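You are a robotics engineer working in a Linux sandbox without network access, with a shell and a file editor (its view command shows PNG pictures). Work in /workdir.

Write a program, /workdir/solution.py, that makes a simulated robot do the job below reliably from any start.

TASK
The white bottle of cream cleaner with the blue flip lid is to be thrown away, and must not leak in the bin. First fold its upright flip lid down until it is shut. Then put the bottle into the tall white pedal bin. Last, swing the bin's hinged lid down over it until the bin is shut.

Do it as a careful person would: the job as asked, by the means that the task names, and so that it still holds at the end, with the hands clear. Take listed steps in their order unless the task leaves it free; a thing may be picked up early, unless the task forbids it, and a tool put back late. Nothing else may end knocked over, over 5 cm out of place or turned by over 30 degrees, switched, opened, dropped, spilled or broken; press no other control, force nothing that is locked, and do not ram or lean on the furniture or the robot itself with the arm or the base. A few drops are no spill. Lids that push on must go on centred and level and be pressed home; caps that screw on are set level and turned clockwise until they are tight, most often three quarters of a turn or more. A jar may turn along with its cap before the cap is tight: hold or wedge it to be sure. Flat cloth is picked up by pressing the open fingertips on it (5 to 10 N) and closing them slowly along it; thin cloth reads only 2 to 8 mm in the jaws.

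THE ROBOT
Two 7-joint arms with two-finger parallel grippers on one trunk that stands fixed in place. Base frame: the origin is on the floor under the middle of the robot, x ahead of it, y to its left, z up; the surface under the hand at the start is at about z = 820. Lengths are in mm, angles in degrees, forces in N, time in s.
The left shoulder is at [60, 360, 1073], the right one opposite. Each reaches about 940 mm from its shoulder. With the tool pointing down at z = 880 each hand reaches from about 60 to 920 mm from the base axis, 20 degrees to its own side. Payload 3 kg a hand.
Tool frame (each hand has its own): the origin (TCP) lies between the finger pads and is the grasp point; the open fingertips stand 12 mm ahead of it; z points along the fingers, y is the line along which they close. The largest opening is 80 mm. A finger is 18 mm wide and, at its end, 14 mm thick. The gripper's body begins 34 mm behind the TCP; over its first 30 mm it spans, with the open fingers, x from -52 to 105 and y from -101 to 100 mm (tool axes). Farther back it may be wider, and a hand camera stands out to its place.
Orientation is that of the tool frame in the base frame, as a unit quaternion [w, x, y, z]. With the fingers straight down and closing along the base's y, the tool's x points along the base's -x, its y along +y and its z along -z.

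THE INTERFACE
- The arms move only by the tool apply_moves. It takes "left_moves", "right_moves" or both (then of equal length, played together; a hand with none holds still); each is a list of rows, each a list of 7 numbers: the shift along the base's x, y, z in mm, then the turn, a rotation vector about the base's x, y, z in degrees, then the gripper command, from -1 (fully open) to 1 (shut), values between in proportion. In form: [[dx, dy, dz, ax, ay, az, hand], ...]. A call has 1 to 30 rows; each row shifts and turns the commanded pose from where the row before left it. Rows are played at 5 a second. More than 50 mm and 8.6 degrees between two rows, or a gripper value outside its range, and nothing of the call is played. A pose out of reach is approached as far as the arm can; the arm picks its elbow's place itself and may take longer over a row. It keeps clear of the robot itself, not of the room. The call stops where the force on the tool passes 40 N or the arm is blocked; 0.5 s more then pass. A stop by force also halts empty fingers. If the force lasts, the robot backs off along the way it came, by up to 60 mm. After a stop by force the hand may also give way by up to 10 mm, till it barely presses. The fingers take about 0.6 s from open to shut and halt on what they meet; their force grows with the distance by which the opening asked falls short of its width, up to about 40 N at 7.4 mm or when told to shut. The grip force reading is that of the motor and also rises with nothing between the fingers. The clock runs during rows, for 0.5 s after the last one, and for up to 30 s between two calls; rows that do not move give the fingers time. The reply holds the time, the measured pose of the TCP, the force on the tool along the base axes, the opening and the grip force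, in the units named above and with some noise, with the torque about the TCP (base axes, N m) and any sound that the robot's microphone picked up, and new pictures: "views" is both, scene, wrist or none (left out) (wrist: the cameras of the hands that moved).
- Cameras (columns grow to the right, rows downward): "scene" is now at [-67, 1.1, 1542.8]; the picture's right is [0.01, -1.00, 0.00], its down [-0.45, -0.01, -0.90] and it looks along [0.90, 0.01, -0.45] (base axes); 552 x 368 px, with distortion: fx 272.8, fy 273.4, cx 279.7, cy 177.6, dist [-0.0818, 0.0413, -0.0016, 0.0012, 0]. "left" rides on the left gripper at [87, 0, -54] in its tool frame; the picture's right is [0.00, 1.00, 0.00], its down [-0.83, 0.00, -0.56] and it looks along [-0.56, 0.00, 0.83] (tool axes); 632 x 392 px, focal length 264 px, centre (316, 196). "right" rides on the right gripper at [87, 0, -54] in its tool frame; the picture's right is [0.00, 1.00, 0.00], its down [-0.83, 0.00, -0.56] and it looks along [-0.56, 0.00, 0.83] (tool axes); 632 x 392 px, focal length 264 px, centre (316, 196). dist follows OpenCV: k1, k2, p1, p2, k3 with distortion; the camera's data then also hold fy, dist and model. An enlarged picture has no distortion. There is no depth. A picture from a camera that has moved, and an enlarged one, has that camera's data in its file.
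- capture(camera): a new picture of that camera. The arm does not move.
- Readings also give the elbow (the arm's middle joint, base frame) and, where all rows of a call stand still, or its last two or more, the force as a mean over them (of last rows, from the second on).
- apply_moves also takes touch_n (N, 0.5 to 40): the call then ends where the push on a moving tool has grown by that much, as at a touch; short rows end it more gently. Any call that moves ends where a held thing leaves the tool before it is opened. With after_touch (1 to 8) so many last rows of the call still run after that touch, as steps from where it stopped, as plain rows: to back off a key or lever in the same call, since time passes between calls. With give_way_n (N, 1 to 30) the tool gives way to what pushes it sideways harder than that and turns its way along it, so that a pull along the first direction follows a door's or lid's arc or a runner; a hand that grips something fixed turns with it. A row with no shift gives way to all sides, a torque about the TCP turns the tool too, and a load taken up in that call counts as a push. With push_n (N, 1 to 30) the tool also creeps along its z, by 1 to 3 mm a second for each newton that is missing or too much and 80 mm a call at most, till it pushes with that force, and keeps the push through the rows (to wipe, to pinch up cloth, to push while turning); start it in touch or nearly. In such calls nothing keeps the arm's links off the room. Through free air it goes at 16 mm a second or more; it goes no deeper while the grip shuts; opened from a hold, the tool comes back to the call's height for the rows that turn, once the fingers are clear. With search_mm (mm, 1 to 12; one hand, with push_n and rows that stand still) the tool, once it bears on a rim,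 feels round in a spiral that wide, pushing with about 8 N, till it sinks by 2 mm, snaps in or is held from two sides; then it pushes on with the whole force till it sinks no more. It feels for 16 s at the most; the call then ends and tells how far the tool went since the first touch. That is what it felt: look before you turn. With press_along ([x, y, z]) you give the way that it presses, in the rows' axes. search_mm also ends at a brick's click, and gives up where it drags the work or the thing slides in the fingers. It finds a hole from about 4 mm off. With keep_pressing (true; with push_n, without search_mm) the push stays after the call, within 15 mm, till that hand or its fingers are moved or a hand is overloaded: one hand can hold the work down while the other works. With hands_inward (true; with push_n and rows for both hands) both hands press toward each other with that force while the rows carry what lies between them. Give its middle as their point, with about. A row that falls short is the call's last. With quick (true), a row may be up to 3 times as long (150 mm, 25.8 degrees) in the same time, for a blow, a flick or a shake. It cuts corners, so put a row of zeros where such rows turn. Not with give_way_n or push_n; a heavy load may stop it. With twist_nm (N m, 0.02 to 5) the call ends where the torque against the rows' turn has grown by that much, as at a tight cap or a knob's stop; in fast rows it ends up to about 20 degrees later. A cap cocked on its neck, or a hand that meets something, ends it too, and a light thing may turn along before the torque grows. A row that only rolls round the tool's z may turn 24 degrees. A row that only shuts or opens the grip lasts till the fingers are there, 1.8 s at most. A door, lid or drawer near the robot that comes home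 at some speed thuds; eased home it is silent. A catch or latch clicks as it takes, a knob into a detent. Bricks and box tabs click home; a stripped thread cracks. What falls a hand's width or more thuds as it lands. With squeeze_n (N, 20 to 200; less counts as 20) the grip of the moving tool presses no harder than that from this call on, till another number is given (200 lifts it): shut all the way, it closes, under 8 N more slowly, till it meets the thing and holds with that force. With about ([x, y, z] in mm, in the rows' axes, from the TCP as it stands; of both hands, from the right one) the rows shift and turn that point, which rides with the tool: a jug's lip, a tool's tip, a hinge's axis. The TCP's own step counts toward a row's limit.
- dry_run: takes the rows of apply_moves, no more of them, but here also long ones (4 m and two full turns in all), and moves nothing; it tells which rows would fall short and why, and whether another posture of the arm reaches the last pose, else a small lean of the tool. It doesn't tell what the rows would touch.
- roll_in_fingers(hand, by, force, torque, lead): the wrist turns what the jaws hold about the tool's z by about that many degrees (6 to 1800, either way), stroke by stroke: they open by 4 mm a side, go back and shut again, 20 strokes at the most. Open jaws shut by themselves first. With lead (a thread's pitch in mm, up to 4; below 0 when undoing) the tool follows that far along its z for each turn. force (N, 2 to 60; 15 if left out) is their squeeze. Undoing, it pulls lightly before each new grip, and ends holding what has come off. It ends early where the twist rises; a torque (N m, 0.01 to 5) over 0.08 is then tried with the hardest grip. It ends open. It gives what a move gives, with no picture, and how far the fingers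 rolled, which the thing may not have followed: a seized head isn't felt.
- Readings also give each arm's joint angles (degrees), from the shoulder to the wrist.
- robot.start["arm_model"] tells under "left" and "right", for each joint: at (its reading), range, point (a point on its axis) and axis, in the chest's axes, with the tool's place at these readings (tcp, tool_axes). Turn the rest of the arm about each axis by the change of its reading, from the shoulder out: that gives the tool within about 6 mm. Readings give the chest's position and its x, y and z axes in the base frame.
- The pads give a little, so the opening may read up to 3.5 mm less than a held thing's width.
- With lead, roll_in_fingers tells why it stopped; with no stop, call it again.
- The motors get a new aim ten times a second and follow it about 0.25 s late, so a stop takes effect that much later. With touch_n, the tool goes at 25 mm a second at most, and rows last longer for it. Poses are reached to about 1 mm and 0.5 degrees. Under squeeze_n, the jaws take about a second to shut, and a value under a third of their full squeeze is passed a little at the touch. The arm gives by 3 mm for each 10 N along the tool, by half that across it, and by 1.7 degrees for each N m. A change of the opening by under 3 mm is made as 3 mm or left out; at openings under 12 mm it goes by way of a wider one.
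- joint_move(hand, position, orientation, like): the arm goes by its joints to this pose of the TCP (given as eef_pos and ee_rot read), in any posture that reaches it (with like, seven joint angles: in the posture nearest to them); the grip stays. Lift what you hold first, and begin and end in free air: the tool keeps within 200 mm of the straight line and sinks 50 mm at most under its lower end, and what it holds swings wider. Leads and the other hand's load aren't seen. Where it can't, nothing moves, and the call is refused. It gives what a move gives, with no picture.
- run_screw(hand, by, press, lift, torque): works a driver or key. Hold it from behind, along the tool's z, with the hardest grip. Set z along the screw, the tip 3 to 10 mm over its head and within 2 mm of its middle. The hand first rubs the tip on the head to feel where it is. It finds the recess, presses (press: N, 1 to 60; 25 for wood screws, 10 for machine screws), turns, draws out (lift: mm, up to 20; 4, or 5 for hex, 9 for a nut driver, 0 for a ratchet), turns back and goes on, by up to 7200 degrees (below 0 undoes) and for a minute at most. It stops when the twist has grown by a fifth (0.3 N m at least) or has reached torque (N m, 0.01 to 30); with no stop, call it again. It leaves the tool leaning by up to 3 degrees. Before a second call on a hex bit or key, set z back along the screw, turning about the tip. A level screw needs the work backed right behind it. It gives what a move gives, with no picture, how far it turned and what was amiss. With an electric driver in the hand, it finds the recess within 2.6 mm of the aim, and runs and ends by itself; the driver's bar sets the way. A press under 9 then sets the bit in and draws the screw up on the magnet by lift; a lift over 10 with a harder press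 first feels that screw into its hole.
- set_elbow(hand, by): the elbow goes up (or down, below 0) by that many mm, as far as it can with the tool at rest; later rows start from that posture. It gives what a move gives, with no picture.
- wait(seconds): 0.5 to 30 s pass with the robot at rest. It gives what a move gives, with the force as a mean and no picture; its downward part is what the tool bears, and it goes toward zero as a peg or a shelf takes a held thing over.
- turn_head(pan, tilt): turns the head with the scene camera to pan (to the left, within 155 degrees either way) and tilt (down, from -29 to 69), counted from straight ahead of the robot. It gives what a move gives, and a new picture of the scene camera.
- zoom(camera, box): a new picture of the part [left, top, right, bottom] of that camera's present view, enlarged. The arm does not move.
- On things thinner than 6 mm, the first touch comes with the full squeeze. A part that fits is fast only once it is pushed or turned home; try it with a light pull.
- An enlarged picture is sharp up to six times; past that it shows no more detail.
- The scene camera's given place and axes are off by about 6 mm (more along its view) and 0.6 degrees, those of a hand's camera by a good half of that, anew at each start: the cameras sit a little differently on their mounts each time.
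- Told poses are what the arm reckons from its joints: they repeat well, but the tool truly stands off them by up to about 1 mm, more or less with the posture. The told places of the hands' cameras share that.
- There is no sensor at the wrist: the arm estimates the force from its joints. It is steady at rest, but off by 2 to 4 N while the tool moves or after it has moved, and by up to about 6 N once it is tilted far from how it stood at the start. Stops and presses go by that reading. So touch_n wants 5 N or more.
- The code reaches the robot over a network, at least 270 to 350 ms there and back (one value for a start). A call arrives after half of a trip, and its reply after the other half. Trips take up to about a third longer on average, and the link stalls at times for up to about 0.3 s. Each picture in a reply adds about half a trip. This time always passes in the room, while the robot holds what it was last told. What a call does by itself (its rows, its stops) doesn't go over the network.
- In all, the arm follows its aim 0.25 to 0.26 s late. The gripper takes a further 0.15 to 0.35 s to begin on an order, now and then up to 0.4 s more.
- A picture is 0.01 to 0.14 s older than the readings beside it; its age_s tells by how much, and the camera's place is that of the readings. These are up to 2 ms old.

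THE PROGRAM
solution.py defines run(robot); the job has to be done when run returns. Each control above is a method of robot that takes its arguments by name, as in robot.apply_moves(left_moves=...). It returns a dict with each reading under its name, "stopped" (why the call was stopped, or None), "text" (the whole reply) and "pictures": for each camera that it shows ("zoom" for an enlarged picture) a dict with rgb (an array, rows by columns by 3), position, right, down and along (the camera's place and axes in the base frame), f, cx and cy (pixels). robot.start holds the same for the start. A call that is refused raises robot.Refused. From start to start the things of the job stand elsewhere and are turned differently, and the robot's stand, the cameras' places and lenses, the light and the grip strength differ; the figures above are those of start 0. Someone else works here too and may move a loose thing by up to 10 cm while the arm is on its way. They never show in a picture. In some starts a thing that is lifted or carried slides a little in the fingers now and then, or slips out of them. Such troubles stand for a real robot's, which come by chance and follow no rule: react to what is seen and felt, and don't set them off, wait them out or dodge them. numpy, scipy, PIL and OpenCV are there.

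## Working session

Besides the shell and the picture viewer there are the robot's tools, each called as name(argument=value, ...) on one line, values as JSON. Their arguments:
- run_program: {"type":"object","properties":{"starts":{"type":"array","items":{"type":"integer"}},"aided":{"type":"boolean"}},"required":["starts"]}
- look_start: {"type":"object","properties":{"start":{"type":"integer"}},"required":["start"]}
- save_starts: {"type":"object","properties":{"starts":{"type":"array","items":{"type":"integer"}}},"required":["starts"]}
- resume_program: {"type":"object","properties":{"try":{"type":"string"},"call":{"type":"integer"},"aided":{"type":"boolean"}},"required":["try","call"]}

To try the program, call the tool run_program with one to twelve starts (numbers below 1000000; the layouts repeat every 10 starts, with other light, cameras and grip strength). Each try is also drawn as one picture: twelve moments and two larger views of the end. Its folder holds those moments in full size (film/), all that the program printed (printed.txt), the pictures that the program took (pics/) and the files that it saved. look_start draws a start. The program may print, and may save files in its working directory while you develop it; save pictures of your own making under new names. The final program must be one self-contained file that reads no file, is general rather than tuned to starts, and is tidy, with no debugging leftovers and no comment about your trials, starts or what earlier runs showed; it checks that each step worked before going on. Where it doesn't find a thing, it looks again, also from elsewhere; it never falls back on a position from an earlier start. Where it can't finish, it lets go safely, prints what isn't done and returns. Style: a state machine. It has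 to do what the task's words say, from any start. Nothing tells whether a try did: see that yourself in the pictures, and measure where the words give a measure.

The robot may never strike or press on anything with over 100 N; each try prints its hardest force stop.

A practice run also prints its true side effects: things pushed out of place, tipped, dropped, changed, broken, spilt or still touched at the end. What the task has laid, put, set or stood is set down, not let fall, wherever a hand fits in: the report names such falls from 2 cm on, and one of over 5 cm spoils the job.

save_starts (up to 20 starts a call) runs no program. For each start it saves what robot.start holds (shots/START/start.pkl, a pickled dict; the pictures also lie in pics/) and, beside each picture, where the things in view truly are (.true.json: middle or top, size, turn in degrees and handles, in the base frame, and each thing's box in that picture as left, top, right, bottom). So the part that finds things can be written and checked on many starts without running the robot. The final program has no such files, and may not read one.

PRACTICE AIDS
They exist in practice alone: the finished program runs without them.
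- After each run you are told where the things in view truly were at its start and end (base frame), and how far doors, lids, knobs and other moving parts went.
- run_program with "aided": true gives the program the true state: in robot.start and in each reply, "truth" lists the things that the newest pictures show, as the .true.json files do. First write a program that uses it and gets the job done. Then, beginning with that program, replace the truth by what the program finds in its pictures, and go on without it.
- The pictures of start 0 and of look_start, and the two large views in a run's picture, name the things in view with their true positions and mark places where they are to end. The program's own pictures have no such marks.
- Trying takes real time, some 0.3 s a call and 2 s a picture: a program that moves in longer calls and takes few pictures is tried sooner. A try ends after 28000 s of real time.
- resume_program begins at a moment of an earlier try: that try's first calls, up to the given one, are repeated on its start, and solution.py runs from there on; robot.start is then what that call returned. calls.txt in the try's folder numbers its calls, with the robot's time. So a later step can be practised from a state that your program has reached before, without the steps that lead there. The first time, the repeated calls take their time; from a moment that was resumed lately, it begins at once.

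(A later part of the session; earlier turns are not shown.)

```bash
cd /workdir/dev; cat p2_vision.py
```

```text
# ======================================================================================
# Vision
# ======================================================================================

CAMERA_PLACE = np.array([87.0, 0.0, -54.0])
CAMERA_VIEW = np.array([-0.56, 0.0, 0.83])
GOOD_MATCH, FAIR_MATCH = 0.84, 0.7
OUTLINE_WEIGHT = 500.0  # what a clear outline of the bottle's body counts for, in square mm of blue


class View:
    """A picture and its camera. shade is the logarithm of the brightness, blue the blueness."""

    def __init__(self, picture):
        self.rgb, self.position = np.asarray(picture["rgb"]), np.array(picture["position"], float)
        self.axes = np.array([picture[axis] for axis in ("right", "down", "along")], float).T
        self.focus = np.array([picture["f"], picture.get("fy") or picture["f"]], float)
        self.middle = np.array([picture["cx"], picture["cy"]], float)
        self.lens = np.array(picture["dist"] if picture.get("dist") is not None else np.zeros(5), float)
        grey = cv2.cvtColor(self.rgb, cv2.COLOR_RGB2GRAY).astype(np.float32)
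        self.shade = np.log(cv2.GaussianBlur(grey, (0, 0), 0.6) + 12.0)
        white = np.median(self.rgb[(grey >= np.median(grey)) & (grey < 240.0)], axis=0) + 1.0
        balanced = self.rgb * (white.mean() / white)
        red, _, blue = cv2.split(cv2.GaussianBlur(balanced.astype(np.float32), (0, 0), 0.6))
        excess, window = blue - red, np.ones((5, 5))
        hue = (excess / (blue + red + 12.0) - 0.12) / 0.12
        unblurred = (excess / (abs(cv2.dilate(excess, window)) + 1.0) - 0.45) / 0.25
        self.blue = np.clip(np.minimum(hue, cv2.morphologyEx(unblurred, cv2.MORPH_CLOSE, window)), -1.0, 1.0)

    def scale(self, points):
        """Pixels per mm at the points."""
        return self.focus[0] / np.maximum((points - self.position) @ self.axes[:, 2], 1.0)

    def project(self, points):
        local = (points - self.position) @ self.axes
        x, y = np.moveaxis(np.clip(local[..., :2] / np.maximum(local[..., 2:], 1.0), -3.0, 3.0), -1, 0)
        k1, k2, p1, p2, _ = self.lens
        r2 = x * x + y * y
        gain = 1.0 + k1 * r2 + k2 * r2 * r2
        bent = [x * gain + 2 * p1 * x * y + p2 * (r2 + 2 * x * x),
                y * gain + 2 * p2 * x * y + p1 * (r2 + 2 * y * y)]
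        return np.stack(bent, axis=-1) * self.focus + self.middle

    def rays(self, pixels):
        pixels = np.asarray(pixels, float)
        flat = cv2.undistortPoints(((pixels - self.middle) / self.focus).reshape(-1, 1, 2), np.eye(3), self.lens)
        return unit(np.column_stack([flat[:, 0], np.ones(len(flat))]) @ self.axes.T).reshape(pixels.shape[:-1] + (3,))

    def on_level(self, pixels, z):
        """Where the pixels' rays meet a level plane."""
        rays = self.rays(pixels)
        return self.position + rays * (z - self.position[2]) / np.minimum(rays[..., 2:], -1e-3)

    def sample(self, points, image=None):
        """An image's values where the points appear, NaN outside the picture."""
        pixels = np.moveaxis(self.project(points) - 0.5, -1, 0)[::-1]
        return ndimage.map_coordinates(self.shade if image is None else image, pixels, order=1, cval=np.nan)

    def contrast(self, bright, dark, softness=0.6):
        """Near 1 where a bright point is much brighter than its dark one, near -1 if it is darker."""
        return np.nan_to_num(np.tanh((self.sample(bright) - self.sample(dark)) / softness))


def grid(*ticks):
    return np.stack(np.meshgrid(*ticks, indexing="ij"), axis=-1).reshape(-1, len(ticks))


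def climb(score, start, reach, step, rounds=4):
    """The best settings and their score: on a grid round a start, then on ever finer ones."""
    best, reach, step = (np.array(v, float) for v in (start, reach, step))
    counts = np.ceil(reach / step)
    for _ in range(rounds + 1):
        tries = best + step * grid(*(np.arange(-n, n + 1) for n in counts))
        scores = np.concatenate([score(tries[i:i + 2000]) for i in range(0, len(tries), 2000)])
        best, step, counts = tries[scores.argmax()], step / 2, np.minimum(counts, 2)
    return best, scores.max()


def find_camera_place(view, axes, opening):
    """Where a hand's camera sits in the tool frame, and how sure that is, from the black finger pads."""
    points, normals = [], []
    for start, end, normal, count in (((9.4, 8.5, 9.2), (9.4, 8.5, -4.6), (0, 1, 0), 10),
                                      ((9.4, 8.4, -4.6), (-9.3, 8.4, -4.6), (0, 1, 0), 10),
                                      ((9.4, 8.5, 9.2), (9.4, 2.0, 9.2), (0, 0, 1), 5),
                                      ((-9.3, 8.4, -4.6), (-9.3, 3.0, -4.6), (-1, 0, 0), 5)):
        line = np.linspace(start, end, count + 2)[1:-1] + [0.0, opening / 2, 0.0]
        for mirror in ([1, 1, 1], [1, -1, 1]):
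            points.append(line * mirror)
            normals.append(np.tile(normal, (count, 1)) * mirror)
    points, normals = np.vstack(points), np.vstack(normals) @ axes.T

    def score(width, softness):
        def of(places):
            seen = view.position + (points - places[:, None]) @ axes.T
            return view.contrast(seen + width * normals, seen - width * normals, softness).mean(axis=1)
        return of

    place, _ = climb(score(1.5, 0.4), CAMERA_PLACE, [13.0, 10.0, 15.0], [1.3] * 3, rounds=0)
    return climb(score(0.6, 0.8), place, [3.0] * 3, [0.6] * 3, rounds=2)


# ---- The bin ----

RING_RADIUS, RING_HEIGHT = 118.6, 347.0


def mouth_contrast(view, feet):
    """How much darker than its white wall the opening of a bin at each place would be."""
    mouth = np.vstack([heading(np.arange(0.0, 360.0, a)) * r for a, r in ((120, 30), (45, 65), (22.5, 92))])
    inside = view.sample(feet[:, None] + mouth + BIN_RIM * UP)
    sides, heights = grid([-50.0, -25.0, 0.0, 25.0, 50.0], [70.0, 150.0, 230.0, 300.0]).T
    front = heading(bearing(view.position - feet)[:, None] + sides) * BIN_RADIUS
    wall = view.sample(feet[:, None] + front + np.outer(heights, UP))
    return np.percentile(wall, 20, axis=1) - np.percentile(inside, 85, axis=1)


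def find_open_bin(view):
    """The foot of a tall white can with a dark opening, roughly, or None."""
    feet = grid(np.arange(250.0, 1100.0, 14.0), np.arange(-650.0, 650.0, 10.0), [COUNTER_Z])
    score = np.nan_to_num(mouth_contrast(view, feet))
    if score.max() < 0.6:
        return None
    good = (score > 0.85 * score.max()) & (length(feet - feet[score.argmax()]) < 80.0)
    return feet[good].mean(axis=0)


def ring_contrast(view, feet, angles, width):
    """How well the thin bright ring on a bin's rim shows at each bearing."""
    out, middle = heading(angles), feet[..., None, :] + RING_HEIGHT * UP
    ring, inner, outer = (view.sample(middle + (RING_RADIUS + k * width) * out) for k in (0, -1, 1))
    return np.nan_to_num(np.tanh((ring - inner) / 2.0) + np.tanh((ring - outer) / 2.0))


def fit_rim(view, foot, reach, depth):
    """The bin's foot from its ring, searched across the line of sight and along it, and the ring's contrast."""
    sight = unit(foot + RING_HEIGHT * UP - view.position)
    across = unit(np.cross(sight, view.axes[:, 1]))
    axes = np.array([across, np.cross(sight, across), sight])
    dark = np.vstack([heading(np.arange(0.0, 360.0, 20.0)) * r + BIN_RIM * UP for r in (95.0, 107.0)])

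    def rough(shifts):
        feet = foot + shifts @ axes
        inside = np.nan_to_num(view.sample(feet[:, None] + dark), nan=5.0).mean(axis=1)
        return ring_contrast(view, feet, np.arange(0.0, 360.0, 10.0), 6.0).mean(axis=1) - 0.2 * inside

    def fine(shifts):
        return ring_contrast(view, foot + shifts @ axes, np.arange(0.0, 360.0, 3.0), 3.0).mean(axis=1)

    stride = 0.018 * length(foot + RING_HEIGHT * UP - view.position)
    shift, _ = climb(rough, np.zeros(3), [reach, reach, depth], [2.0, 2.0, stride], rounds=1)
    shift, quality = climb(fine, shift, [2.0, 2.0, stride], [0.7, 0.7, stride / 3], rounds=3)
    return foot + shift @ axes, quality


def lid_outline(view, bin_):
    """How well the round edge of the bin's lid shows."""
    points = bin_.on_lid(LID_RADIUS * (heading(np.arange(-150.0, 151.0, 10.0)) + [1.0, 0.0, 0.0]))
    aside = 4.0 * unit(np.cross(np.gradient(points, axis=0), points - view.position))
    return abs(view.contrast(points + aside, points - aside, 0.2)).mean()


def fit_hinge(view, foot, lid):
    """The hinge's bearing, from the gap that its block makes in the ring and from the lid's edge."""
    spread = np.outer([1.0, -1.0], [1.0, 2.5, 4.0, 7.0, 10.0, 14.0]).ravel()

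    def score(hinges):
        ends = hinges + 16.5 * np.sign(spread)
        beside, within = (foot + RING_HEIGHT * UP + RING_RADIUS * heading(ends + k * spread) for k in (1, -1))
        outlines = [lid_outline(view, Bin(foot, hinge, lid)) for hinge in hinges[:, 0]]
        return view.contrast(beside, within).mean(axis=1) + 0.5 * np.array(outlines)

    return climb(score, [0.0], [180.0], [2.0], rounds=2)[0][0]


def fit_lid(view, bin_):
    """How far the lid is open. Left to itself it either stands near its stop or lies on the rim."""
    angles = np.arange(LID_OPEN, 60.0, -4.0)
    outlines = [lid_outline(view, replace(bin_, lid=lid)) for lid in angles]
    covered = mouth_contrast(view, bin_.foot[None])[0] < 0.1
    if covered and lid_outline(view, replace(bin_, lid=0.0)) > max(0.35, *outlines):
        return 0.0
    return angles[np.argmax(outlines - 0.02 * (LID_OPEN - angles).clip(0.0, 8.0))]


def bin_has_stayed(before, now, bin_):
    """Whether the bin's rim or its foot shows where it did. An arm may hide one of them."""
    round_it = BIN_RADIUS * heading(bearing(now.position - bin_.foot) + np.arange(-90.0, 91.0, 15.0))
    for heights in ((-5.0, 50.0), (BIN_RIM - 25.0, BIN_RIM + 25.0)):
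        pixels = now.project(np.vstack([bin_.foot + round_it + z * UP for z in heights]))
        (left, top), (right, bottom) = np.maximum(pixels.min(axis=0), 8).astype(int), pixels.max(axis=0).astype(int)
        scores = cv2.matchTemplate(now.shade[top - 8:bottom + 8, left - 8:right + 8],
                                   before.shade[top:bottom, left:right], cv2.TM_CCOEFF_NORMED)
        _, score, _, place = cv2.minMaxLoc(scores)
        if score > 0.6 and length(np.array(place) - 8.0) < 1.5:
            return True
    return False


# ---- The bottle ----


class CapPatch:
    """The blue of a view round a point, redrawn at 1 px a mm square to the line of sight."""

    HALF = 80

    def __init__(self, view, centre):
        self.eye, self.range = view.position, length(centre - view.position)
        sight = unit(centre - view.position)
        across = unit(np.cross(view.axes[:, 1], sight))
        self.axes = np.array([across, np.cross(sight, across), sight]).T
        ticks = np.arange(-self.HALF, self.HALF + 1.0)
        points = centre + grid(ticks, ticks)[:, ::-1] @ self.axes[:, :2].T
        blue = np.nan_to_num(view.sample(points, view.blue)).reshape(len(ticks), -1)
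        self.blue = np.where(ndimage.binary_fill_holes(blue > 0.0), np.maximum(blue, 0.1), blue)  # glare

    def draw(self, bottle):
        canvas = np.zeros(self.blue.shape, np.uint8)
        for corners, is_blue in bottle.top_parts(self.eye):
            local = (corners - self.eye) @ self.axes
            pixels = np.round(16 * (local[:, :2] * self.range / local[:, 2:] + self.HALF)).astype(np.int32)
            cv2.fillConvexPoly(canvas, cv2.convexHull(pixels), 255 * is_blue, cv2.LINE_AA, 4)
        return canvas.astype(np.float32) / 255.0

    def covered(self, bottle):
        """Blue area less other area under the cap's silhouette."""
        return float(np.vdot(self.draw(bottle), self.blue))

    def slide(self, bottle):
        """The bottle moved, at its height, to where its silhouette covers most blue."""
        left, top, width, height = cv2.boundingRect((shape := self.draw(bottle)).astype(np.uint8))
        if width == 0:
            return 0.0, bottle
        scores = cv2.matchTemplate(self.blue, shape[top:top + height, left:left + width], cv2.TM_CCORR)
        _, score, _, (x, y) = cv2.minMaxLoc(scores)
        ray = bottle.cap - self.eye + self.axes[:, :2] @ [x - left, y - top]
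        cap = self.eye + ray * (bottle.cap - self.eye)[2] / min(ray[2], -1.0)
        return score, bottle.moved(cap - bottle.cap)

    def match(self, bottle):
        """From 0 to 1: how well the silhouette agrees with the blue in and next to it."""
        shape, blue = self.draw(bottle) > 0.5, self.blue > 0.0
        near = cv2.dilate(shape.astype(np.uint8), np.ones((17, 17))) > 0
        return (shape & blue).sum() / max((shape | blue & near).sum(), 1)


def fit_shape(view, guess, flips):
    """The standing bottle that covers most blue, with its flip lid within the given angles, and that area."""
    patch = CapPatch(view, guess.cap)
    shapes = [replace(guess, facing=facing, flip=flip) for facing in np.arange(0.0, 360.0, 20.0) for flip in flips]
    for count in (3 * len(flips), min(3, len(flips))):
        shapes = [bottle for _, bottle in sorted(map(patch.slide, shapes), key=lambda pair: -pair[0])[:count]]
    patch = CapPatch(view, shapes[0].cap)

    def bottle_of(x, y, facing, flip):
        return Bottle(np.array([x, y, guess.foot[2]]), facing, float(np.clip(flip, flips[0], flips[-1])))

    fits = []
    for bottle in shapes:
        start = np.array([*bottle.foot[:2], bottle.facing, bottle.flip])
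        fits.append(optimize.minimize(
            lambda settings: -patch.covered(bottle_of(*settings)), start, method="Nelder-Mead",
            options=dict(initial_simplex=start + np.vstack([np.zeros(4), np.diag([2.0, 2.0, 10.0, 12.0])]),
                         xatol=0.3, fatol=1.0, maxfev=200)))
    best = min(fits, key=lambda fit: fit.fun)
    return bottle_of(*best.x), -best.fun


def fit_cap(view, guess):
    """The standing bottle that best explains the blue near a guess, and the match.

    Blur makes a cap look a little larger, so its lid counts as open only if that fits clearly better.
    """
    (shut, shut_area), (ajar, ajar_area) = fit_shape(view, guess, [0.0]), fit_shape(view, guess, [15, 60, 100, 150])
    bottle = ajar if ajar_area > shut_area + 40.0 else shut
    return bottle, CapPatch(view, bottle.cap).match(bottle)


def blue_spots(view, level):
    """Where blue spots of about a cap's size would lie at a height."""
    strong = (view.blue > 0.8).astype(np.uint8)
    count, labels, _, middles = cv2.connectedComponentsWithStats(cv2.dilate(strong, np.ones((3, 3))))
    places = view.on_level(middles + 0.5, level)
    areas = np.bincount(labels[strong > 0], minlength=count) / view.scale(places) ** 2
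    near = (places[:, 0] > 150.0) & (places[:, 0] < 1150.0) & (abs(places[:, 1]) < 750.0)
    return places[near & (areas > 150.0) & (areas < 9000.0)]


def standing_bottles(view, ground):
    """(bottle, match) for each blue spot taken as a cap above the ground, the best first."""
    fits = [fit_cap(view, Bottle(spot - CAP_TOP * UP, 0.0, 0.0)) for spot in blue_spots(view, ground + CAP_TOP)]
    return sorted(fits, key=lambda fit: -fit[1])


def body_outline(view, fallen):
    """How well the long edges of a fallen bottle show, from about 0 to 1."""
    points, aside = fallen.edges(view.position)
    across, along = (abs(view.contrast(points + 2.0 * way, points - 2.0 * way, 0.12))
                     for way in (aside, heading(fallen.way)))
    return (across - along).mean()


def fit_fallen(views, guess, ground):
    """The fallen bottle that best explains the views near a guess, and the match in the last of them.

    The guess agrees with the first view. Unless the others tell otherwise, it lies on the ground.
    """
    patches = [CapPatch(view, guess.cap) for view in views]
    ray = guess.cap - views[0].position

    def score(fallen):
        raised = fallen.cap[2] - ground - fallen.axis_height
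        return sum(patch.covered(fallen) + OUTLINE_WEIGHT * body_outline(view, fallen) - 12.0 * abs(min(raised, 6.0))
                   for patch, view in zip(patches, views))

    def fallen_of(x, y, rise, way, flip):
        cap = guess.cap + [x, y, 0.0] + ray / ray[2] * rise * (len(views) > 1)
        return Fallen(cap, way, guess.roll, float(np.clip(flip, 0.0, 150.0)) * (guess.flip > 0.0))

    start = max(([0.0, 0.0, rise, guess.way, guess.flip] for rise in np.arange(-20.0, 90.0, 3.0)),
                key=lambda settings: score(fallen_of(*settings)))
    fit = optimize.minimize(
        lambda settings: -score(fallen_of(*settings)), start, method="Nelder-Mead",
        options=dict(initial_simplex=start + np.vstack([np.zeros(5), np.diag([2.0, 2.0, 4.0, 2.0, 12.0])]),
                     xatol=0.3, fatol=1.0, maxfev=300))
    fallen = fallen_of(*fit.x)
    return fallen, CapPatch(views[-1], fallen.cap).match(fallen)


def fallen_bottles(view, ground):
    """(bottle, match) for each blue spot taken as the cap of a bottle lying on the ground, the best first."""
    def best(shapes, count):
        slid = [patch.slide(shape.moved(ray / ray[2] * (ground + shape.axis_height - spot[2]))) for shape in shapes]
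        slid.sort(key=lambda pair: -pair[0] - OUTLINE_WEIGHT * body_outline(view, pair[1]))
        return [fallen for _, fallen in slid[:count]]

    fits = []
    for spot in blue_spots(view, ground + 30.0):
        patch, ray = CapPatch(view, spot), spot - view.position
        shut = best([Fallen(spot, way, roll, 0.0) for way in np.arange(0.0, 360.0, 3.0) for roll in (0.0, 90.0)], 4)
        shapes = [Fallen(spot, fallen.way + turned, roll, flip) for fallen in shut for turned in (-3.0, 0.0, 3.0)
                  for roll in (0.0, 90.0, 180.0, 270.0) for flip in (0.0, 50.0, 100.0, 150.0)]
        fits.append(fit_fallen([view], best(shapes, 1)[0], ground))
    return sorted(fits, key=lambda fit: -fit[1] - body_outline(view, fit[0]))


class Counter:
    """A map of how far each spot of the counter is from things and from the counter's edge."""

    CELL, HALF = 4.0, 110

    def __init__(self, view, bottle):
        self.corner = bottle.foot - self.CELL * self.HALF * np.array([1.0, 1.0, 0.0])
        ticks = self.CELL * np.arange(2 * self.HALF + 1)
        points = (self.corner + grid(ticks, ticks, [0.0])).reshape(len(ticks), -1, 3)
        smooth = cv2.GaussianBlur(view.shade, (0, 0), 0.7)
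        slope = np.hypot(cv2.Sobel(smooth, -1, 1, 0), cv2.Sobel(smooth, -1, 0, 1)) / 8.0
        shade, edges = view.sample(points, smooth), ~(view.sample(points, slope) < 0.04)

        away = unit((bottle.foot - view.position) * [1.0, 1.0, 0.0])
        behind, aside = (points - bottle.foot) @ away, abs((points - bottle.foot) @ np.cross(UP, away))
        dark = shade < np.nanpercentile(shade[np.hypot(behind, aside) < 150.0], 70) - 0.6
        blocked = (edges & (np.hypot(behind - 30.0, aside) > 100.0)) | (dark & ((aside > 55.0) | (behind < -45.0)))
        labels, _ = ndimage.label(blocked)
        blocked &= np.bincount(labels.ravel())[labels] > 12
        room = self.CELL * ndimage.distance_transform_edt(~np.pad(blocked[1:-1, 1:-1], 1, constant_values=True))
        labels, _ = ndimage.label(room > min(20.0, room[self.HALF, self.HALF] - 1.0))
        self.room = room * (labels == labels[self.HALF, self.HALF])

    def room_at(self, points):
        cells = np.moveaxis((points - self.corner)[..., :2] / self.CELL, -1, 0)
        return ndimage.map_coordinates(self.room, cells, order=1)

    def shortfall(self, start, spots):
        """By how much the room falls short for sliding the bottle to each spot and standing it there."""
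        way = start + np.linspace(0.0, 1.0, 17)[:, None, None] * (spots - start)
        room = self.room_at(way)
        return np.maximum(np.minimum(room[0] - 6.0, 42.0) - room, 0.0).max(axis=0) + np.maximum(52.0 - room[-1], 0.0)
```

```bash
cd /workdir/dev; cat p3_plan.py
```

```text
# ======================================================================================
# Path planning
# ======================================================================================

OPEN, SHUT, TAB_GAP = 80.0, 0.0, 38.0
FULL_SQUEEZE, SWIVEL_SQUEEZE = 200.0, 24.0
SWIVEL_REST = 8.0  # how far from plumb the bottle stops when it swings down in the jaws
TIP_CORNERS = np.array([(x, y, 12.0) for x in (-9.0, 9.0) for y in (-14.0, 14.0)])
PAD_CORNERS = np.array([(x, 0.0, z) for x in (-9.0, 9.0) for z in (-3.0, 8.0)])


def rest_pose(hand):
    return make_pose([300.0, 430.0 * SIDE[hand], 1300.0], 0.0)


def leaning(position, yaw, lean_x, lean_y):
    return make_pose(position, yaw) + np.stack([0.0 * yaw] * 4 + [lean_x, lean_y], axis=-1)


def backed(pose, distance):
    """The pose drawn back along the fingers."""
    return shifted(pose, -np.asarray(distance)[..., None] * pose_axes(pose)[..., 2])


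@dataclass
class Room:
    """What an arm has to keep clear of. other: spheres [x, y, z, r] round the other arm."""
    bin: Bin
    bottle: Bottle
    other: np.ndarray

    def distance(self, points, floor):
        """To the robot itself, and to the walls, shelves and clutter that a counter has."""
        x, y, z = np.moveaxis(points, -1, 0)
        behind = x - self.bin.foot[0]
        other = length(points[..., None, :] - self.other[:, :3]) - self.other[:, 3]
        return np.minimum.reduce([
            z - floor, 345.0 - behind, 650.0 - abs(y), other.min(axis=-1),
            box_distance(260.0 - behind, 1500.0 - z), np.hypot(x + 80.0, y) - 100.0])


@dataclass
class Leg:
    """A stretch of a plan: close-set poses, the room that is left at each, the last posture."""
    poses: np.ndarray
    room: np.ndarray
    q: np.ndarray

    @staticmethod
    def joined(legs):
        return Leg(np.vstack([legs[0].poses[:1]] + [leg.poses[1:] for leg in legs]),
                   np.concatenate([leg.room for leg in legs]), legs[-1].q)

    def back_from(self, pose):
        """The way from a pose on this leg back to its beginning."""
        count = max(1, length(self.poses - pose).argmin())
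        return Leg(self.poses[count::-1], self.room[:count][::-1], None)


@dataclass
class Plan:
    hand: str
    legs: dict
    cost: float
    fault: float
    settings: np.ndarray = None

    @property
    def feasible(self):
        return self.fault < 0.5

    @property
    def rank(self):
        return self.cost + 30.0 * self.fault


class Trial:
    """Many candidate moves of one arm, played through in thought.

    fault adds up what makes a move impossible, cost what makes it less good.
    """

    def __init__(self, planner, count):
        self.chain, self.room, self.hand = planner.chain, planner.room, planner.hand
        self.q, self.pose = np.tile(planner.q, (count, 1)), np.tile(planner.pose, (count, 1))
        self.cost, self.fault, self.legs = np.zeros(count), np.zeros(count), {}
        self.load = None

    def plan(self, i):
        legs = {name: Leg(leg.poses[i], leg.room[i], leg.q[i]) for name, leg in self.legs.items()}
        return Plan(self.hand, legs, self.cost[i], self.fault[i])

    def pick_up(self, foot, facing):
        """From here on the bottle rides with the tool, as spheres."""
        offsets = np.array([heading(facing + 90.0) * side + UP * z for z, sides in
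                            ((18, (-19, 0, 19)), (65, (-19, 19)), (120, (-19, 19))) for side in sides])
        self.load = ((foot - self.pose[:, :3])[:, None] + offsets) @ pose_axes(self.pose)

    def clearance(self, axes, jaws, near, lid):
        """How far the arm, the fingers and the load are from everything but what is near."""
        def placed(local):
            return self.pose[:, None, :3] + local @ axes.swapaxes(1, 2)

        fingers = [(x, side * (jaws / 2 + 7.0), z)
                   for x in (-3.0, 3.0) for side in (-1, 1) for z in (5.0, -10.0, -25.0)]
        points = np.concatenate([self.chain.body(self.q), placed(np.array(fingers))], axis=1)
        radii = np.concatenate([self.chain.radii, np.full(len(fingers), -10.0 if near == "lid" else 7.0)])
        floor = COUNTER_Z + (-20.0 if near == "counter" else 135.0)
        gaps = np.minimum(self.room.distance(points, floor),
                          self.room.bin.distance(points, lid, with_tab=near != "tab"))
        if self.room.bottle and self.load is None and near not in ("bottle", "counter"):
            gaps = np.minimum(gaps, self.room.bottle.distance(points))
        gap = (gaps - radii).min(axis=1)
        if self.load is not None:
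            gap = np.minimum(gap, self.room.bin.distance(placed(self.load)).min(axis=1) - 24.0)
        return gap

    def judge_posture(self, short):
        """How many degrees are left to the joints' stops and to the stretched elbow and wrist."""
        spare = np.degrees(np.minimum(self.q - self.chain.low, self.chain.high - self.q)).min(axis=1)
        elbow, wrist = np.degrees(abs(self.q[:, [3, 5]])).T
        return np.minimum.reduce([spare, 2.0 * (elbow - 34.0), 10.0 + wrist]) - np.maximum(short - 3.0, 0.0)

    def jump(self, goal, jaws=OPEN):
        """Get to a pose without asking what is in the way: a route is found afterwards."""
        start = self.pose
        for k in np.linspace(0.0, 1.0, 9)[1:]:
            self.pose = start + k * (goal - start)
            self.q, _ = self.chain.follow(self.q, self.pose[:, :3], pose_axes(self.pose))
        self.cost += 0.004 * length((goal - start)[:, :3]) + 0.02 * length((goal - start)[:, 3:])
        self.go("start", [goal], need=10.0, want=25.0, jaws=jaws, near="bottle")

    def go(self, name, goals, need, want, jaws=OPEN, near=None, lids=None, step=30.0):
        """Follow straight lines through the goals. need and want are clearances."""
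        poses, rooms, spare = [self.pose], [], []
        for i, goal in enumerate(goals):
            start = self.pose
            size = np.maximum(length((goal - start)[:, :3]) / step, length((goal - start)[:, 3:]) / 12.0)
            count = max(1, int(np.ceil(np.percentile(size, 85))))
            self.cost += 0.004 * step * size
            for k in np.arange(1, count + 1) / count:
                self.pose = start + k * (goal - start)
                axes = pose_axes(self.pose)
                self.q, short = self.chain.follow(self.q, self.pose[:, :3], axes)
                lid = None if lids is None else lids[i] + k * (lids[i + 1] - lids[i])
                poses.append(self.pose)
                rooms.append(self.clearance(axes, jaws, near, lid))
                spare.append(self.judge_posture(short))
        room, spare = np.min(rooms, axis=0), np.min(spare, axis=0)
        self.fault += np.maximum(need - room, 0.0) + np.maximum(5.0 - spare, 0.0)
        self.cost += 20.0 * np.clip((want - room) / (want - need), 0.0, 1.0) ** 2
        self.cost += 10.0 * np.clip((25.0 - spare) / 20.0, 0.0, 1.0) ** 2
        self.legs[name] = Leg(np.stack(poses, axis=1), np.stack(rooms, axis=1), self.q)


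class Planner:
    """Finds the moves of one arm by trying many and varying the best."""

    def __init__(self, hand, chain, q, pose, room, rng):
        self.hand, self.chain, self.q, self.pose, self.room, self.rng = hand, chain, q, pose, room, rng

    def search(self, build, ranges, rounds=5, size=160, guess=None):
        low, high = np.array(ranges, float).T
        samples = self.rng.uniform(low, high, (2 * size, len(low)))
        if guess is not None:
            guess = np.clip(guess, low, high)
            samples[:size] = guess + (samples[:size] - guess) * self.rng.random((size, 1)) ** 2
            samples[0] = guess
        for k in range(rounds):
            trial = Trial(self, len(samples))
            build(trial, *samples.T)
            order = np.argsort(trial.cost + 30.0 * trial.fault)
            elite = samples[order[:size // 10]]
            a, b, c = elite[(self.rng.random((3, size)) ** 2 * len(elite)).astype(int)]
            chance = self.rng.random(a.shape)
            children = np.where(chance > 0.7, b, a + 0.3 * (b - c))
            spread = (high - low) * 0.25 * 0.25 ** (k / rounds) * self.rng.random((size, 1))
            children += self.rng.normal(size=a.shape) * spread * (chance < 3.0 / len(low))
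            samples = np.vstack([elite, np.clip(children, low, high)])
        return replace(trial.plan(order[0]), settings=elite[0])

    def outward(self, point):
        return bearing(point - self.chain.shoulder)

    def route(self, goal, jaws=OPEN, posture=None):
        """Through free air to a pose, by way of two points beside the straight line."""
        ends = Trial(self, 2)
        ends.pose = np.array([self.pose, goal])
        ends.q = np.array([self.q, self.q if posture is None else posture])
        tightest = ends.clearance(pose_axes(ends.pose), jaws, None, None).min()
        need, want = min(12.0, tightest - 3.0), min(45.0, tightest + 5.0)

        def build(trial, *offsets):
            vias = [self.pose + k * (goal - self.pose) + np.stack(offset, axis=-1)
                    for k, offset in ((0.25, offsets[:6]), (0.75, offsets[6:]))]
            trial.go("route", vias + [np.broadcast_to(goal, trial.pose.shape)], need, want, jaws, step=45.0)
            if posture is not None:
                trial.cost += 0.3 * np.degrees(abs(trial.q - posture)).max(axis=1)

        direct = Trial(self, 1)
        build(direct, *np.zeros((12, 1)))
        if direct.fault[0] == 0.0 and direct.legs["route"].room.min() > want - 10.0:
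            return direct.plan(0)
        ranges = [(-280, 120), (-250, 250), (-100, 250), (-50, 50), (-20, 20), (-30, 20)] * 2
        return self.search(build, ranges, guess=np.zeros(12))

    def view_of(self, target, nearest, unlike=None):
        """A pose from which the hand's camera looks steeply down on a point, past the bin and its lid.

        unlike: an earlier place of the camera, from whose line of sight this one should differ.
        """
        back = heading(self.room.bin.hinge) * self.room.bin.holds(target)

        def build(trial, yaw, lean_x, lean_y, distance):
            pose = leaning(target, yaw, lean_x, lean_y)
            axes = pose_axes(pose)
            view = axes @ CAMERA_VIEW
            trial.jump(shifted(pose, -axes @ CAMERA_PLACE - view * distance[:, None]))
            trial.cost += 30.0 * (1.0 + view[:, 2]) + 0.03 * distance
            trial.cost += 0.5 * np.maximum(45.0 - trial.legs["start"].room[:, 0], 0.0)
            trial.fault += np.maximum(-distance * (view @ back) - 40.0, 0.0)
            sight = target - np.linspace(0.2, 1.0, 9)[:, None, None] * view * distance[:, None]
            trial.cost += np.maximum(30.0 - self.room.bin.distance(sight).min(axis=0), 0.0)
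            if unlike is not None:
                trial.cost += 80.0 * np.maximum(0.6 - length(view - unit(target - unlike)), 0.0)

        out = self.outward(target)
        return self.search(build, [(out - 110, out + 110), (-25, 25), (-30, 15), (nearest, 1.45 * nearest)], rounds=4)

    def fold(self, bottle, guess=None):
        """Push the flip lid over its hinge with the shut fingertips and press it home.

        The bottle tips easily, so it is always the tips' foremost corner that meets the lid,
        far from the hinge, and never a side of a finger that could wedge on the lid's edge.
        """
        facing = heading(bottle.facing)
        pivot = bottle.foot - CAP_RADIUS * facing + FLIP_PIVOT * UP
        angles = np.linspace(max(bottle.flip, 90.0) + 8.0, 18.0, 8)

        def lid_axes(angle):
            c, s, _ = heading(angle)
            return c * facing + s * UP, c * UP - s * facing

        def build(trial, yaw, lean_x, lean_y):
            pose = leaning(pivot, yaw, lean_x, lean_y)
            axes = pose_axes(pose)
            corners = TIP_CORNERS @ axes.swapaxes(1, 2)

            def touching(angle):
                (along, top), (_, normal) = lid_axes(angle), lid_axes(min(angle, 90.0))
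                weights = np.exp(-corners @ lid_axes(np.interp(angle, [18.0, 90.0], [0.0, 90.0]))[1] / 3.0)
                contact = (weights[..., None] * corners).sum(axis=1) / weights.sum(axis=1)[:, None]
                contact -= np.outer(contact @ normal - (corners @ normal).min(axis=1), normal)
                target = np.interp(angle, [18.0, 60.0], [27.0, 32.0]) * along + FLIP_THICKNESS * top
                return shifted(pose, target + 10.0 * min(along @ facing, 0.0) * facing - contact)

            behind, hover = shifted(touching(angles[0]), -10.0 * facing), backed(touching(0.0), 85.0)
            trial.jump(hover)
            for name, goals in (("reach", [shifted(behind, 42.0 * UP), behind]), ("sweep", map(touching, angles)),
                                ("press", [touching(0.0)]), ("leave", [hover])):
                trial.go(name, goals, need=4.0, want=18.0, jaws=SHUT, near="bottle")
            overhang = -np.degrees(np.arcsin(axes[..., 2] @ facing))
            trial.fault += np.maximum(overhang - 12.0, 0.0)
            trial.cost += 0.02 * (lean_x ** 2 + lean_y ** 2) + 0.3 * np.maximum(overhang, 0.0)

        out = self.outward(pivot)
        return self.search(build, [(out - 140, out + 140), (-25, 25), (-32, 20)], guess=guess)

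    @staticmethod
    def take(trial, foot, facing, yaw, tilt):
        """Come down on the cap and hold it, if possible with the jaws beside the flip lid's tab."""
        grip = make_pose(foot + np.outer(GRIP_HEIGHT + 0.12 * abs(tilt), UP), yaw, tilt)
        trial.jump(backed(grip, 105.0))
        trial.go("reach", [grip], need=4.0, want=18.0, near="bottle")
        trial.cost += 8.0 * np.sin(np.radians(yaw - facing)) ** 8 + 0.01 * tilt ** 2
        trial.pick_up(foot, facing)
        return grip

    def carry(self, bottle, counter=None, guess=None, rounds=12):
        """Lift the bottle by its cap over the rim and lower it to the bin's floor.

        With a map of the counter, the search also picks the free spot to take the bottle from.
        """
        bin_ = self.room.bin
        over_rim = BIN_RIM + GRIP_HEIGHT

        def build(trial, spot_x, spot_y, yaw, tilt, lift, bend_x, bend_y, bend_z, side, wide, rise, top_yaw,
                  top_tilt, inward, top, end_yaw, entry_tilt, entry_x, entry_y, end_x, end_y):
            def at(offset, height, yaw, extra_tilt):
                return make_pose(bin_.foot + offset + np.outer(height, UP), yaw, tilt + extra_tilt)

            def near_middle(x, y):
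                return (x + 1.2 * tilt)[:, None] * heading(end_yaw) + y[:, None] * heading(end_yaw + 90.0)

            foot = bottle.foot + np.stack([spot_x, spot_y, 0.0 * tilt], axis=-1)
            if counter:
                trial.fault += counter.shortfall(bottle.foot, foot)
                trial.cost += 0.01 * length(foot - bottle.foot)
            grip = self.take(trial, foot, bottle.facing, yaw, tilt)
            lifted = shifted(grip, np.outer(lift, UP))
            outside = at(wide[:, None] * heading(side), over_rim + rise, top_yaw, top_tilt)
            bend = shifted((lifted + outside) / 2, np.stack([bend_x, bend_y, bend_z], axis=-1))
            inside = at(inward[:, None] * heading(side), over_rim + top, top_yaw, top_tilt)
            entry = at(near_middle(entry_x, entry_y), BIN_RIM - 5.0 + 0.0 * tilt, end_yaw, entry_tilt)
            end = at(near_middle(end_x, end_y), grip[:, 2] - bottle.foot[2] + BIN_FLOOR, end_yaw, 0.0)
            held = 2.0 * CAP_RADIUS
            trial.go("lift", [lifted], need=4.0, want=18.0, jaws=held)
            trial.go("over", [bend, outside, inside], need=8.0, want=24.0, jaws=held)
            trial.go("lower", [entry, end], need=4.0, want=13.0, jaws=held)
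            trial.cost += 0.4 * np.maximum((bin_.foot - end[:, :3]) @ heading(bin_.hinge) - 15.0, 0.0)
            trial.cost += 0.02 * top_tilt ** 2 + 0.04 * np.maximum(120.0 - lift, 0.0)
            over_floor = np.minimum(foot[:, 0], bin_.foot[0] - 50.0) - np.minimum(bend[:, 0], outside[:, 0])
            trial.cost += 0.05 * np.maximum(over_floor, 0.0)
            trial.load = None
            trial.go("leave", [entry, backed(entry, 75.0)], need=2.0, want=6.0, near="bottle", step=60.0)

        reach, out = self.outward(bottle.foot), self.outward(bin_.foot)
        sides = [180.0, out + 180.0, bearing(bin_.foot - bottle.foot) + 180.0]
        shift = 320.0 if counter else 0.0
        return self.search(build, [
            (-shift / 2, shift / 2), (-shift, shift), (reach - 120, reach + 120), (-4, 16), (20, 250),
            (-170, 30), (-100, 100), (0, 110), (min(sides) - 10, max(sides) + 10), (150, 230), (0, 50),
            (out - 80, out + 80), (-3, 13), (20, 120), (15, 50), (out - 70, out + 70), (-8, 8),
            (-5, 25), (-5, 5), (-5, 25), (-5, 5)], rounds, guess=guess)

    def move_over(self, bottle, spot, guess=None):
        """Carry the bottle just above the counter to another spot."""
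        def build(trial, yaw, tilt, twist):
            grip = self.take(trial, bottle.foot, bottle.facing, yaw, tilt)
            end = shifted(grip, spot - bottle.foot) + np.outer(twist, [0, 0, 0, 1, 0, 0])
            held = 2.0 * CAP_RADIUS
            trial.go("lift", [shifted(grip, 11.0 * UP)], need=4.0, want=18.0, jaws=held)
            trial.go("over", [shifted(end, 11.0 * UP)], need=6.0, want=18.0, jaws=held)
            trial.go("lower", [end], need=6.0, want=18.0, jaws=held)
            trial.load = None
            trial.go("leave", [backed(end, 105.0)], need=4.0, want=18.0, near="bottle")

        reach = self.outward(bottle.foot)
        return self.search(build, [(reach - 130, reach + 130), (-5, 35), (-70, 70)], guess=guess)

    def stand_up(self, fallen, counter, guess=None):
        """Raise the fallen bottle by its cap till it swings down in the jaws, and stand it on a free spot.

        A lean turns the fingers toward the bottle's foot.
        """
        way, out = heading(fallen.way), self.outward(fallen.cap)

        def build(trial, side, lean, end_lean, share, aside, spot_x, spot_y, twist):
            side = np.where(side < 0, -1.0, 1.0)
            yaw = out + wrap(fallen.way + 90.0 * (1.0 - side) - out)

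            def raised(angle):
                c, s, _ = heading(angle)
                position = fallen.cap + np.outer(share * (1.0 - c), way) * GRIP_HEIGHT + s * GRIP_HEIGHT * UP
                position += np.outer(aside * s, np.cross(UP, way))
                return make_pose(position, yaw, side * (lean + (end_lean + SWIVEL_REST - lean) * angle / 90.0))

            grip, hanging = backed(raised(0.0), -3.0), shifted(raised(90.0), 8.0 * UP)
            upright = make_pose(hanging[:, :3], yaw, side * end_lean)
            over = upright + np.stack([spot_x, spot_y, 0.0 * yaw, twist, 0.0 * yaw, 0.0 * yaw], axis=-1)
            end = make_pose(over[:, :3] * [1, 1, 0] + (COUNTER_Z + GRIP_HEIGHT) * UP, yaw + twist, side * end_lean)
            held = dict(need=4.0, want=18.0, jaws=2.0 * CAP_RADIUS, near="counter")
            trial.jump(shifted(grip, 150.0 * UP))
            trial.go("reach", [grip], need=4.0, want=20.0, near="counter")
            trial.go("lift", [raised(20.0), raised(45.0), raised(70.0), hanging, upright], **held)
            trial.pick_up(upright[:, :3] - GRIP_HEIGHT * UP, fallen.way)
            trial.go("lower", [over, end], **held)
            trial.load = None
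            trial.go("leave", [backed(end, 105.0)], need=4.0, want=18.0, near="counter")
            trial.fault += counter.shortfall(upright[:, :3], end[:, :3])
            trial.cost += 0.03 * np.hypot(spot_x, spot_y) + 8.0 * (1.0 - share)
            trial.cost += 0.01 * (lean ** 2 + end_lean ** 2 + aside ** 2)

        ranges = [(-1, 1), (-12, 35), (-18, 12), (0.2, 1.0), (-35, 35), (-250, 250), (-300, 300), (-60, 60)]
        return self.search(build, ranges, rounds=7, guess=guess)

    def drag(self, fallen, counter, guess=None):
        """Press the shut fingertips on the fallen bottle and draw it to where its cap is clear of the bin."""
        bin_, body = self.room.bin, fallen.along(np.linspace(0.0, 180.0, 5))

        def build(trial, yaw, lean_x, lean_y, shift_x, shift_y):
            shift = np.stack([shift_x, shift_y, 0.0 * yaw], axis=-1)
            press = leaning(body[2] + 0.0 * shift + 35.0 * UP, yaw, lean_x, lean_y)
            close = dict(need=4.0, want=18.0, jaws=SHUT, near="counter")
            trial.jump(shifted(press, 120.0 * UP))
            trial.go("reach", [shifted(press, 30.0 * UP)], **close)
            trial.go("press", [press], **close)
            trial.go("drag", [shifted(press, shift)], **close)
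            trial.go("leave", [shifted(press, shift + 120.0 * UP)], **close)
            gaps = bin_.distance(body + np.linspace(0.0, 1.0, 6)[:, None, None, None] * shift[:, None])
            trial.fault += np.maximum(np.minimum(gaps[0] - 3.0, 45.0) - gaps, 0.0).max(axis=(0, 2))
            trial.fault += np.maximum(45.0 - counter.room_at(body[2] + shift), 0.0)
            trial.cost += 0.3 * np.maximum(130.0 - gaps[-1, :, 0], 0.0) + 0.03 * length(shift)
            room = counter.room_at(body + shift[:, None])
            trial.cost += 0.1 * np.maximum([110.0, 80.0, 50.0, 50.0, 50.0] - room, 0.0).sum(axis=1)
            trial.cost += 0.005 * (lean_x ** 2 + lean_y ** 2)

        out = self.outward(fallen.cap)
        return self.search(build, [(out - 140, out + 140), (-25, 25), (-32, 32), (-250, 250), (-250, 250)],
                           rounds=7, guess=guess)

    def tip_lid(self):
        """Hook the shut fingers behind the rim of the bin's lid and draw it a little way off its stop.

        The fingers cross the rim at a pitch to the lid's plane and at a slant along the rim.
        """
        bin_ = self.room.bin
        lids = np.linspace(bin_.lid, LID_TIPPED, 3)

        def build(trial, place, pitch, slant, roll):
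            out = heading(place + np.copysign(30.0, place))
            pitched = np.stack([np.cross(out, UP), UP + 0.0 * out, -out], axis=-1) @ turn(np.outer(pitch, [-1, 0, 0]))
            axes = pitched @ turn(np.outer(slant, [0, 1, 0])) @ turn(np.outer(roll, UP))
            thickness = abs(heading(roll)) @ [14.0, 9.0, 0.0]
            edge = LID_RADIUS * (out + [1.0, 0.0, 0.0]) + 10.0 * UP

            def hooked(lid, gap):
                local = edge + (thickness + gap)[:, None] * pitched[..., 1] + 8.0 * axes[..., 2]
                pose = pose_of(bin_.on_lid(local, lid), bin_.lid_axes(lid) @ axes)
                pose[:, 3] = self.outward(bin_.pivot) + wrap(pose[:, 3] - self.outward(bin_.pivot))
                return pose

            close = dict(need=4.0, want=14.0, jaws=SHUT, near="lid")
            behind, free = hooked(lids[0], 12.0), hooked(lids[-1], 12.0)
            trial.jump(backed(behind, 60.0))
            trial.go("reach", [behind], **close)
            trial.go("draw", [hooked(lid, 0.0) for lid in lids], lids=np.append(lids[0], lids), **close)
            trial.go("leave", [free, backed(free, 60.0)], lids=[LID_TIPPED] * 3, **close)
            trial.cost += 0.002 * (pitch ** 2 + slant ** 2)

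        return self.search(build, [(-75, 75), (0, 55), (-35, 35), (-180, 180)], rounds=7)

    def shut_bin(self):
        """Take the lid's edge between the parted jaws and ease it down, at last by its tab.

        The upper finger pushes the lid off its stop, then the lower one bears it. The hand's
        direction is given in the lid's axes, for the start and for the end of the swing.
        """
        bin_ = self.room.bin
        lids = np.append(np.linspace(bin_.lid, 8.0, 9), 0.0)

        def overlap(pad, axes):
            r, a, _ = np.moveaxis(pad[:, None] + PAD_CORNERS @ axes.swapaxes(1, 2), -1, 0)
            on_tab = np.minimum(TAB_END - r, TAB_HALF_WIDTH - abs(a))
            return np.maximum(on_tab, LID_RADIUS - np.hypot(r - LID_RADIUS, a)).max(axis=1)

        def build(trial, side, deeper, aside, *angles):
            side = np.where(side < 0, -1.0, 1.0)
            poses, ways_out, overlaps = [], [], []
            for lid in lids:
                k = lid / bin_.lid
                entry, pitch, roll = (side * (k * a + (1 - k) * b) for a, b in zip(angles[:3], angles[3:]))
                out, top = heading(entry), np.outer(side, UP)
                axes = np.stack([np.cross(out, top), top, -out], axis=-1)
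                axes = axes @ turn(np.outer(pitch, [1, 0, 0])) @ turn(np.outer(roll, UP))
                gap = axes[..., 1] * side[:, None] * TAB_GAP
                lower_pad = np.stack([TAB_END - 4.5 - k * deeper, (18.0 + k * k * aside) * out[:, 1],
                                      np.full(len(side), -12.0)], axis=-1)
                overlaps += [overlap(lower_pad + gap, axes)] * int(lid > 50.0)
                overlaps += [overlap(lower_pad, axes)] * int(lid < 85.0)
                pose = pose_of(bin_.on_lid(lower_pad + gap / 2 - 3.0 * axes[..., 2], lid), bin_.lid_axes(lid) @ axes)
                previous = poses[-1][:, 3] if poses else self.outward(bin_.pivot)
                pose[:, 3] = previous + wrap(pose[:, 3] - previous)
                poses.append(pose)
                ways_out.append(out @ bin_.lid_axes(lid).T)
            close = dict(need=2.0, want=7.0, near="tab")
            trial.jump(shifted(poses[0], 70.0 * ways_out[0]))
            trial.go("reach", poses[:1], step=15.0, **close)
            trial.go("swing", poses[1:-1], jaws=TAB_GAP, lids=lids, step=50.0, **close)
            trial.go("settle", poses[-1:], jaws=TAB_GAP, lids=lids[-2:], **close)
            clear = 40.0 * (ways_out[-1] - heading(bin_.hinge))
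            trial.go("leave", [shifted(poses[-1], clear)], jaws=TAB_GAP, lids=[0.0, 0.0], **close)
            hold = np.min(overlaps, axis=0)
            trial.fault += np.maximum(9.0 - hold, 0.0)
            trial.cost += 2.0 * np.maximum(13.0 - hold, 0.0) + 0.03 * (abs(deeper - 8.0) + abs(aside))
            trial.cost += 0.006 * sum(a ** 2 for a in angles[1:3] + angles[4:])

        ranges = [(-1, 1), (0, 90), (-15, 90)] + [(-50, 95), (-32, 32), (-25, 25)] * 2
        return self.search(build, ranges, rounds=10)
```

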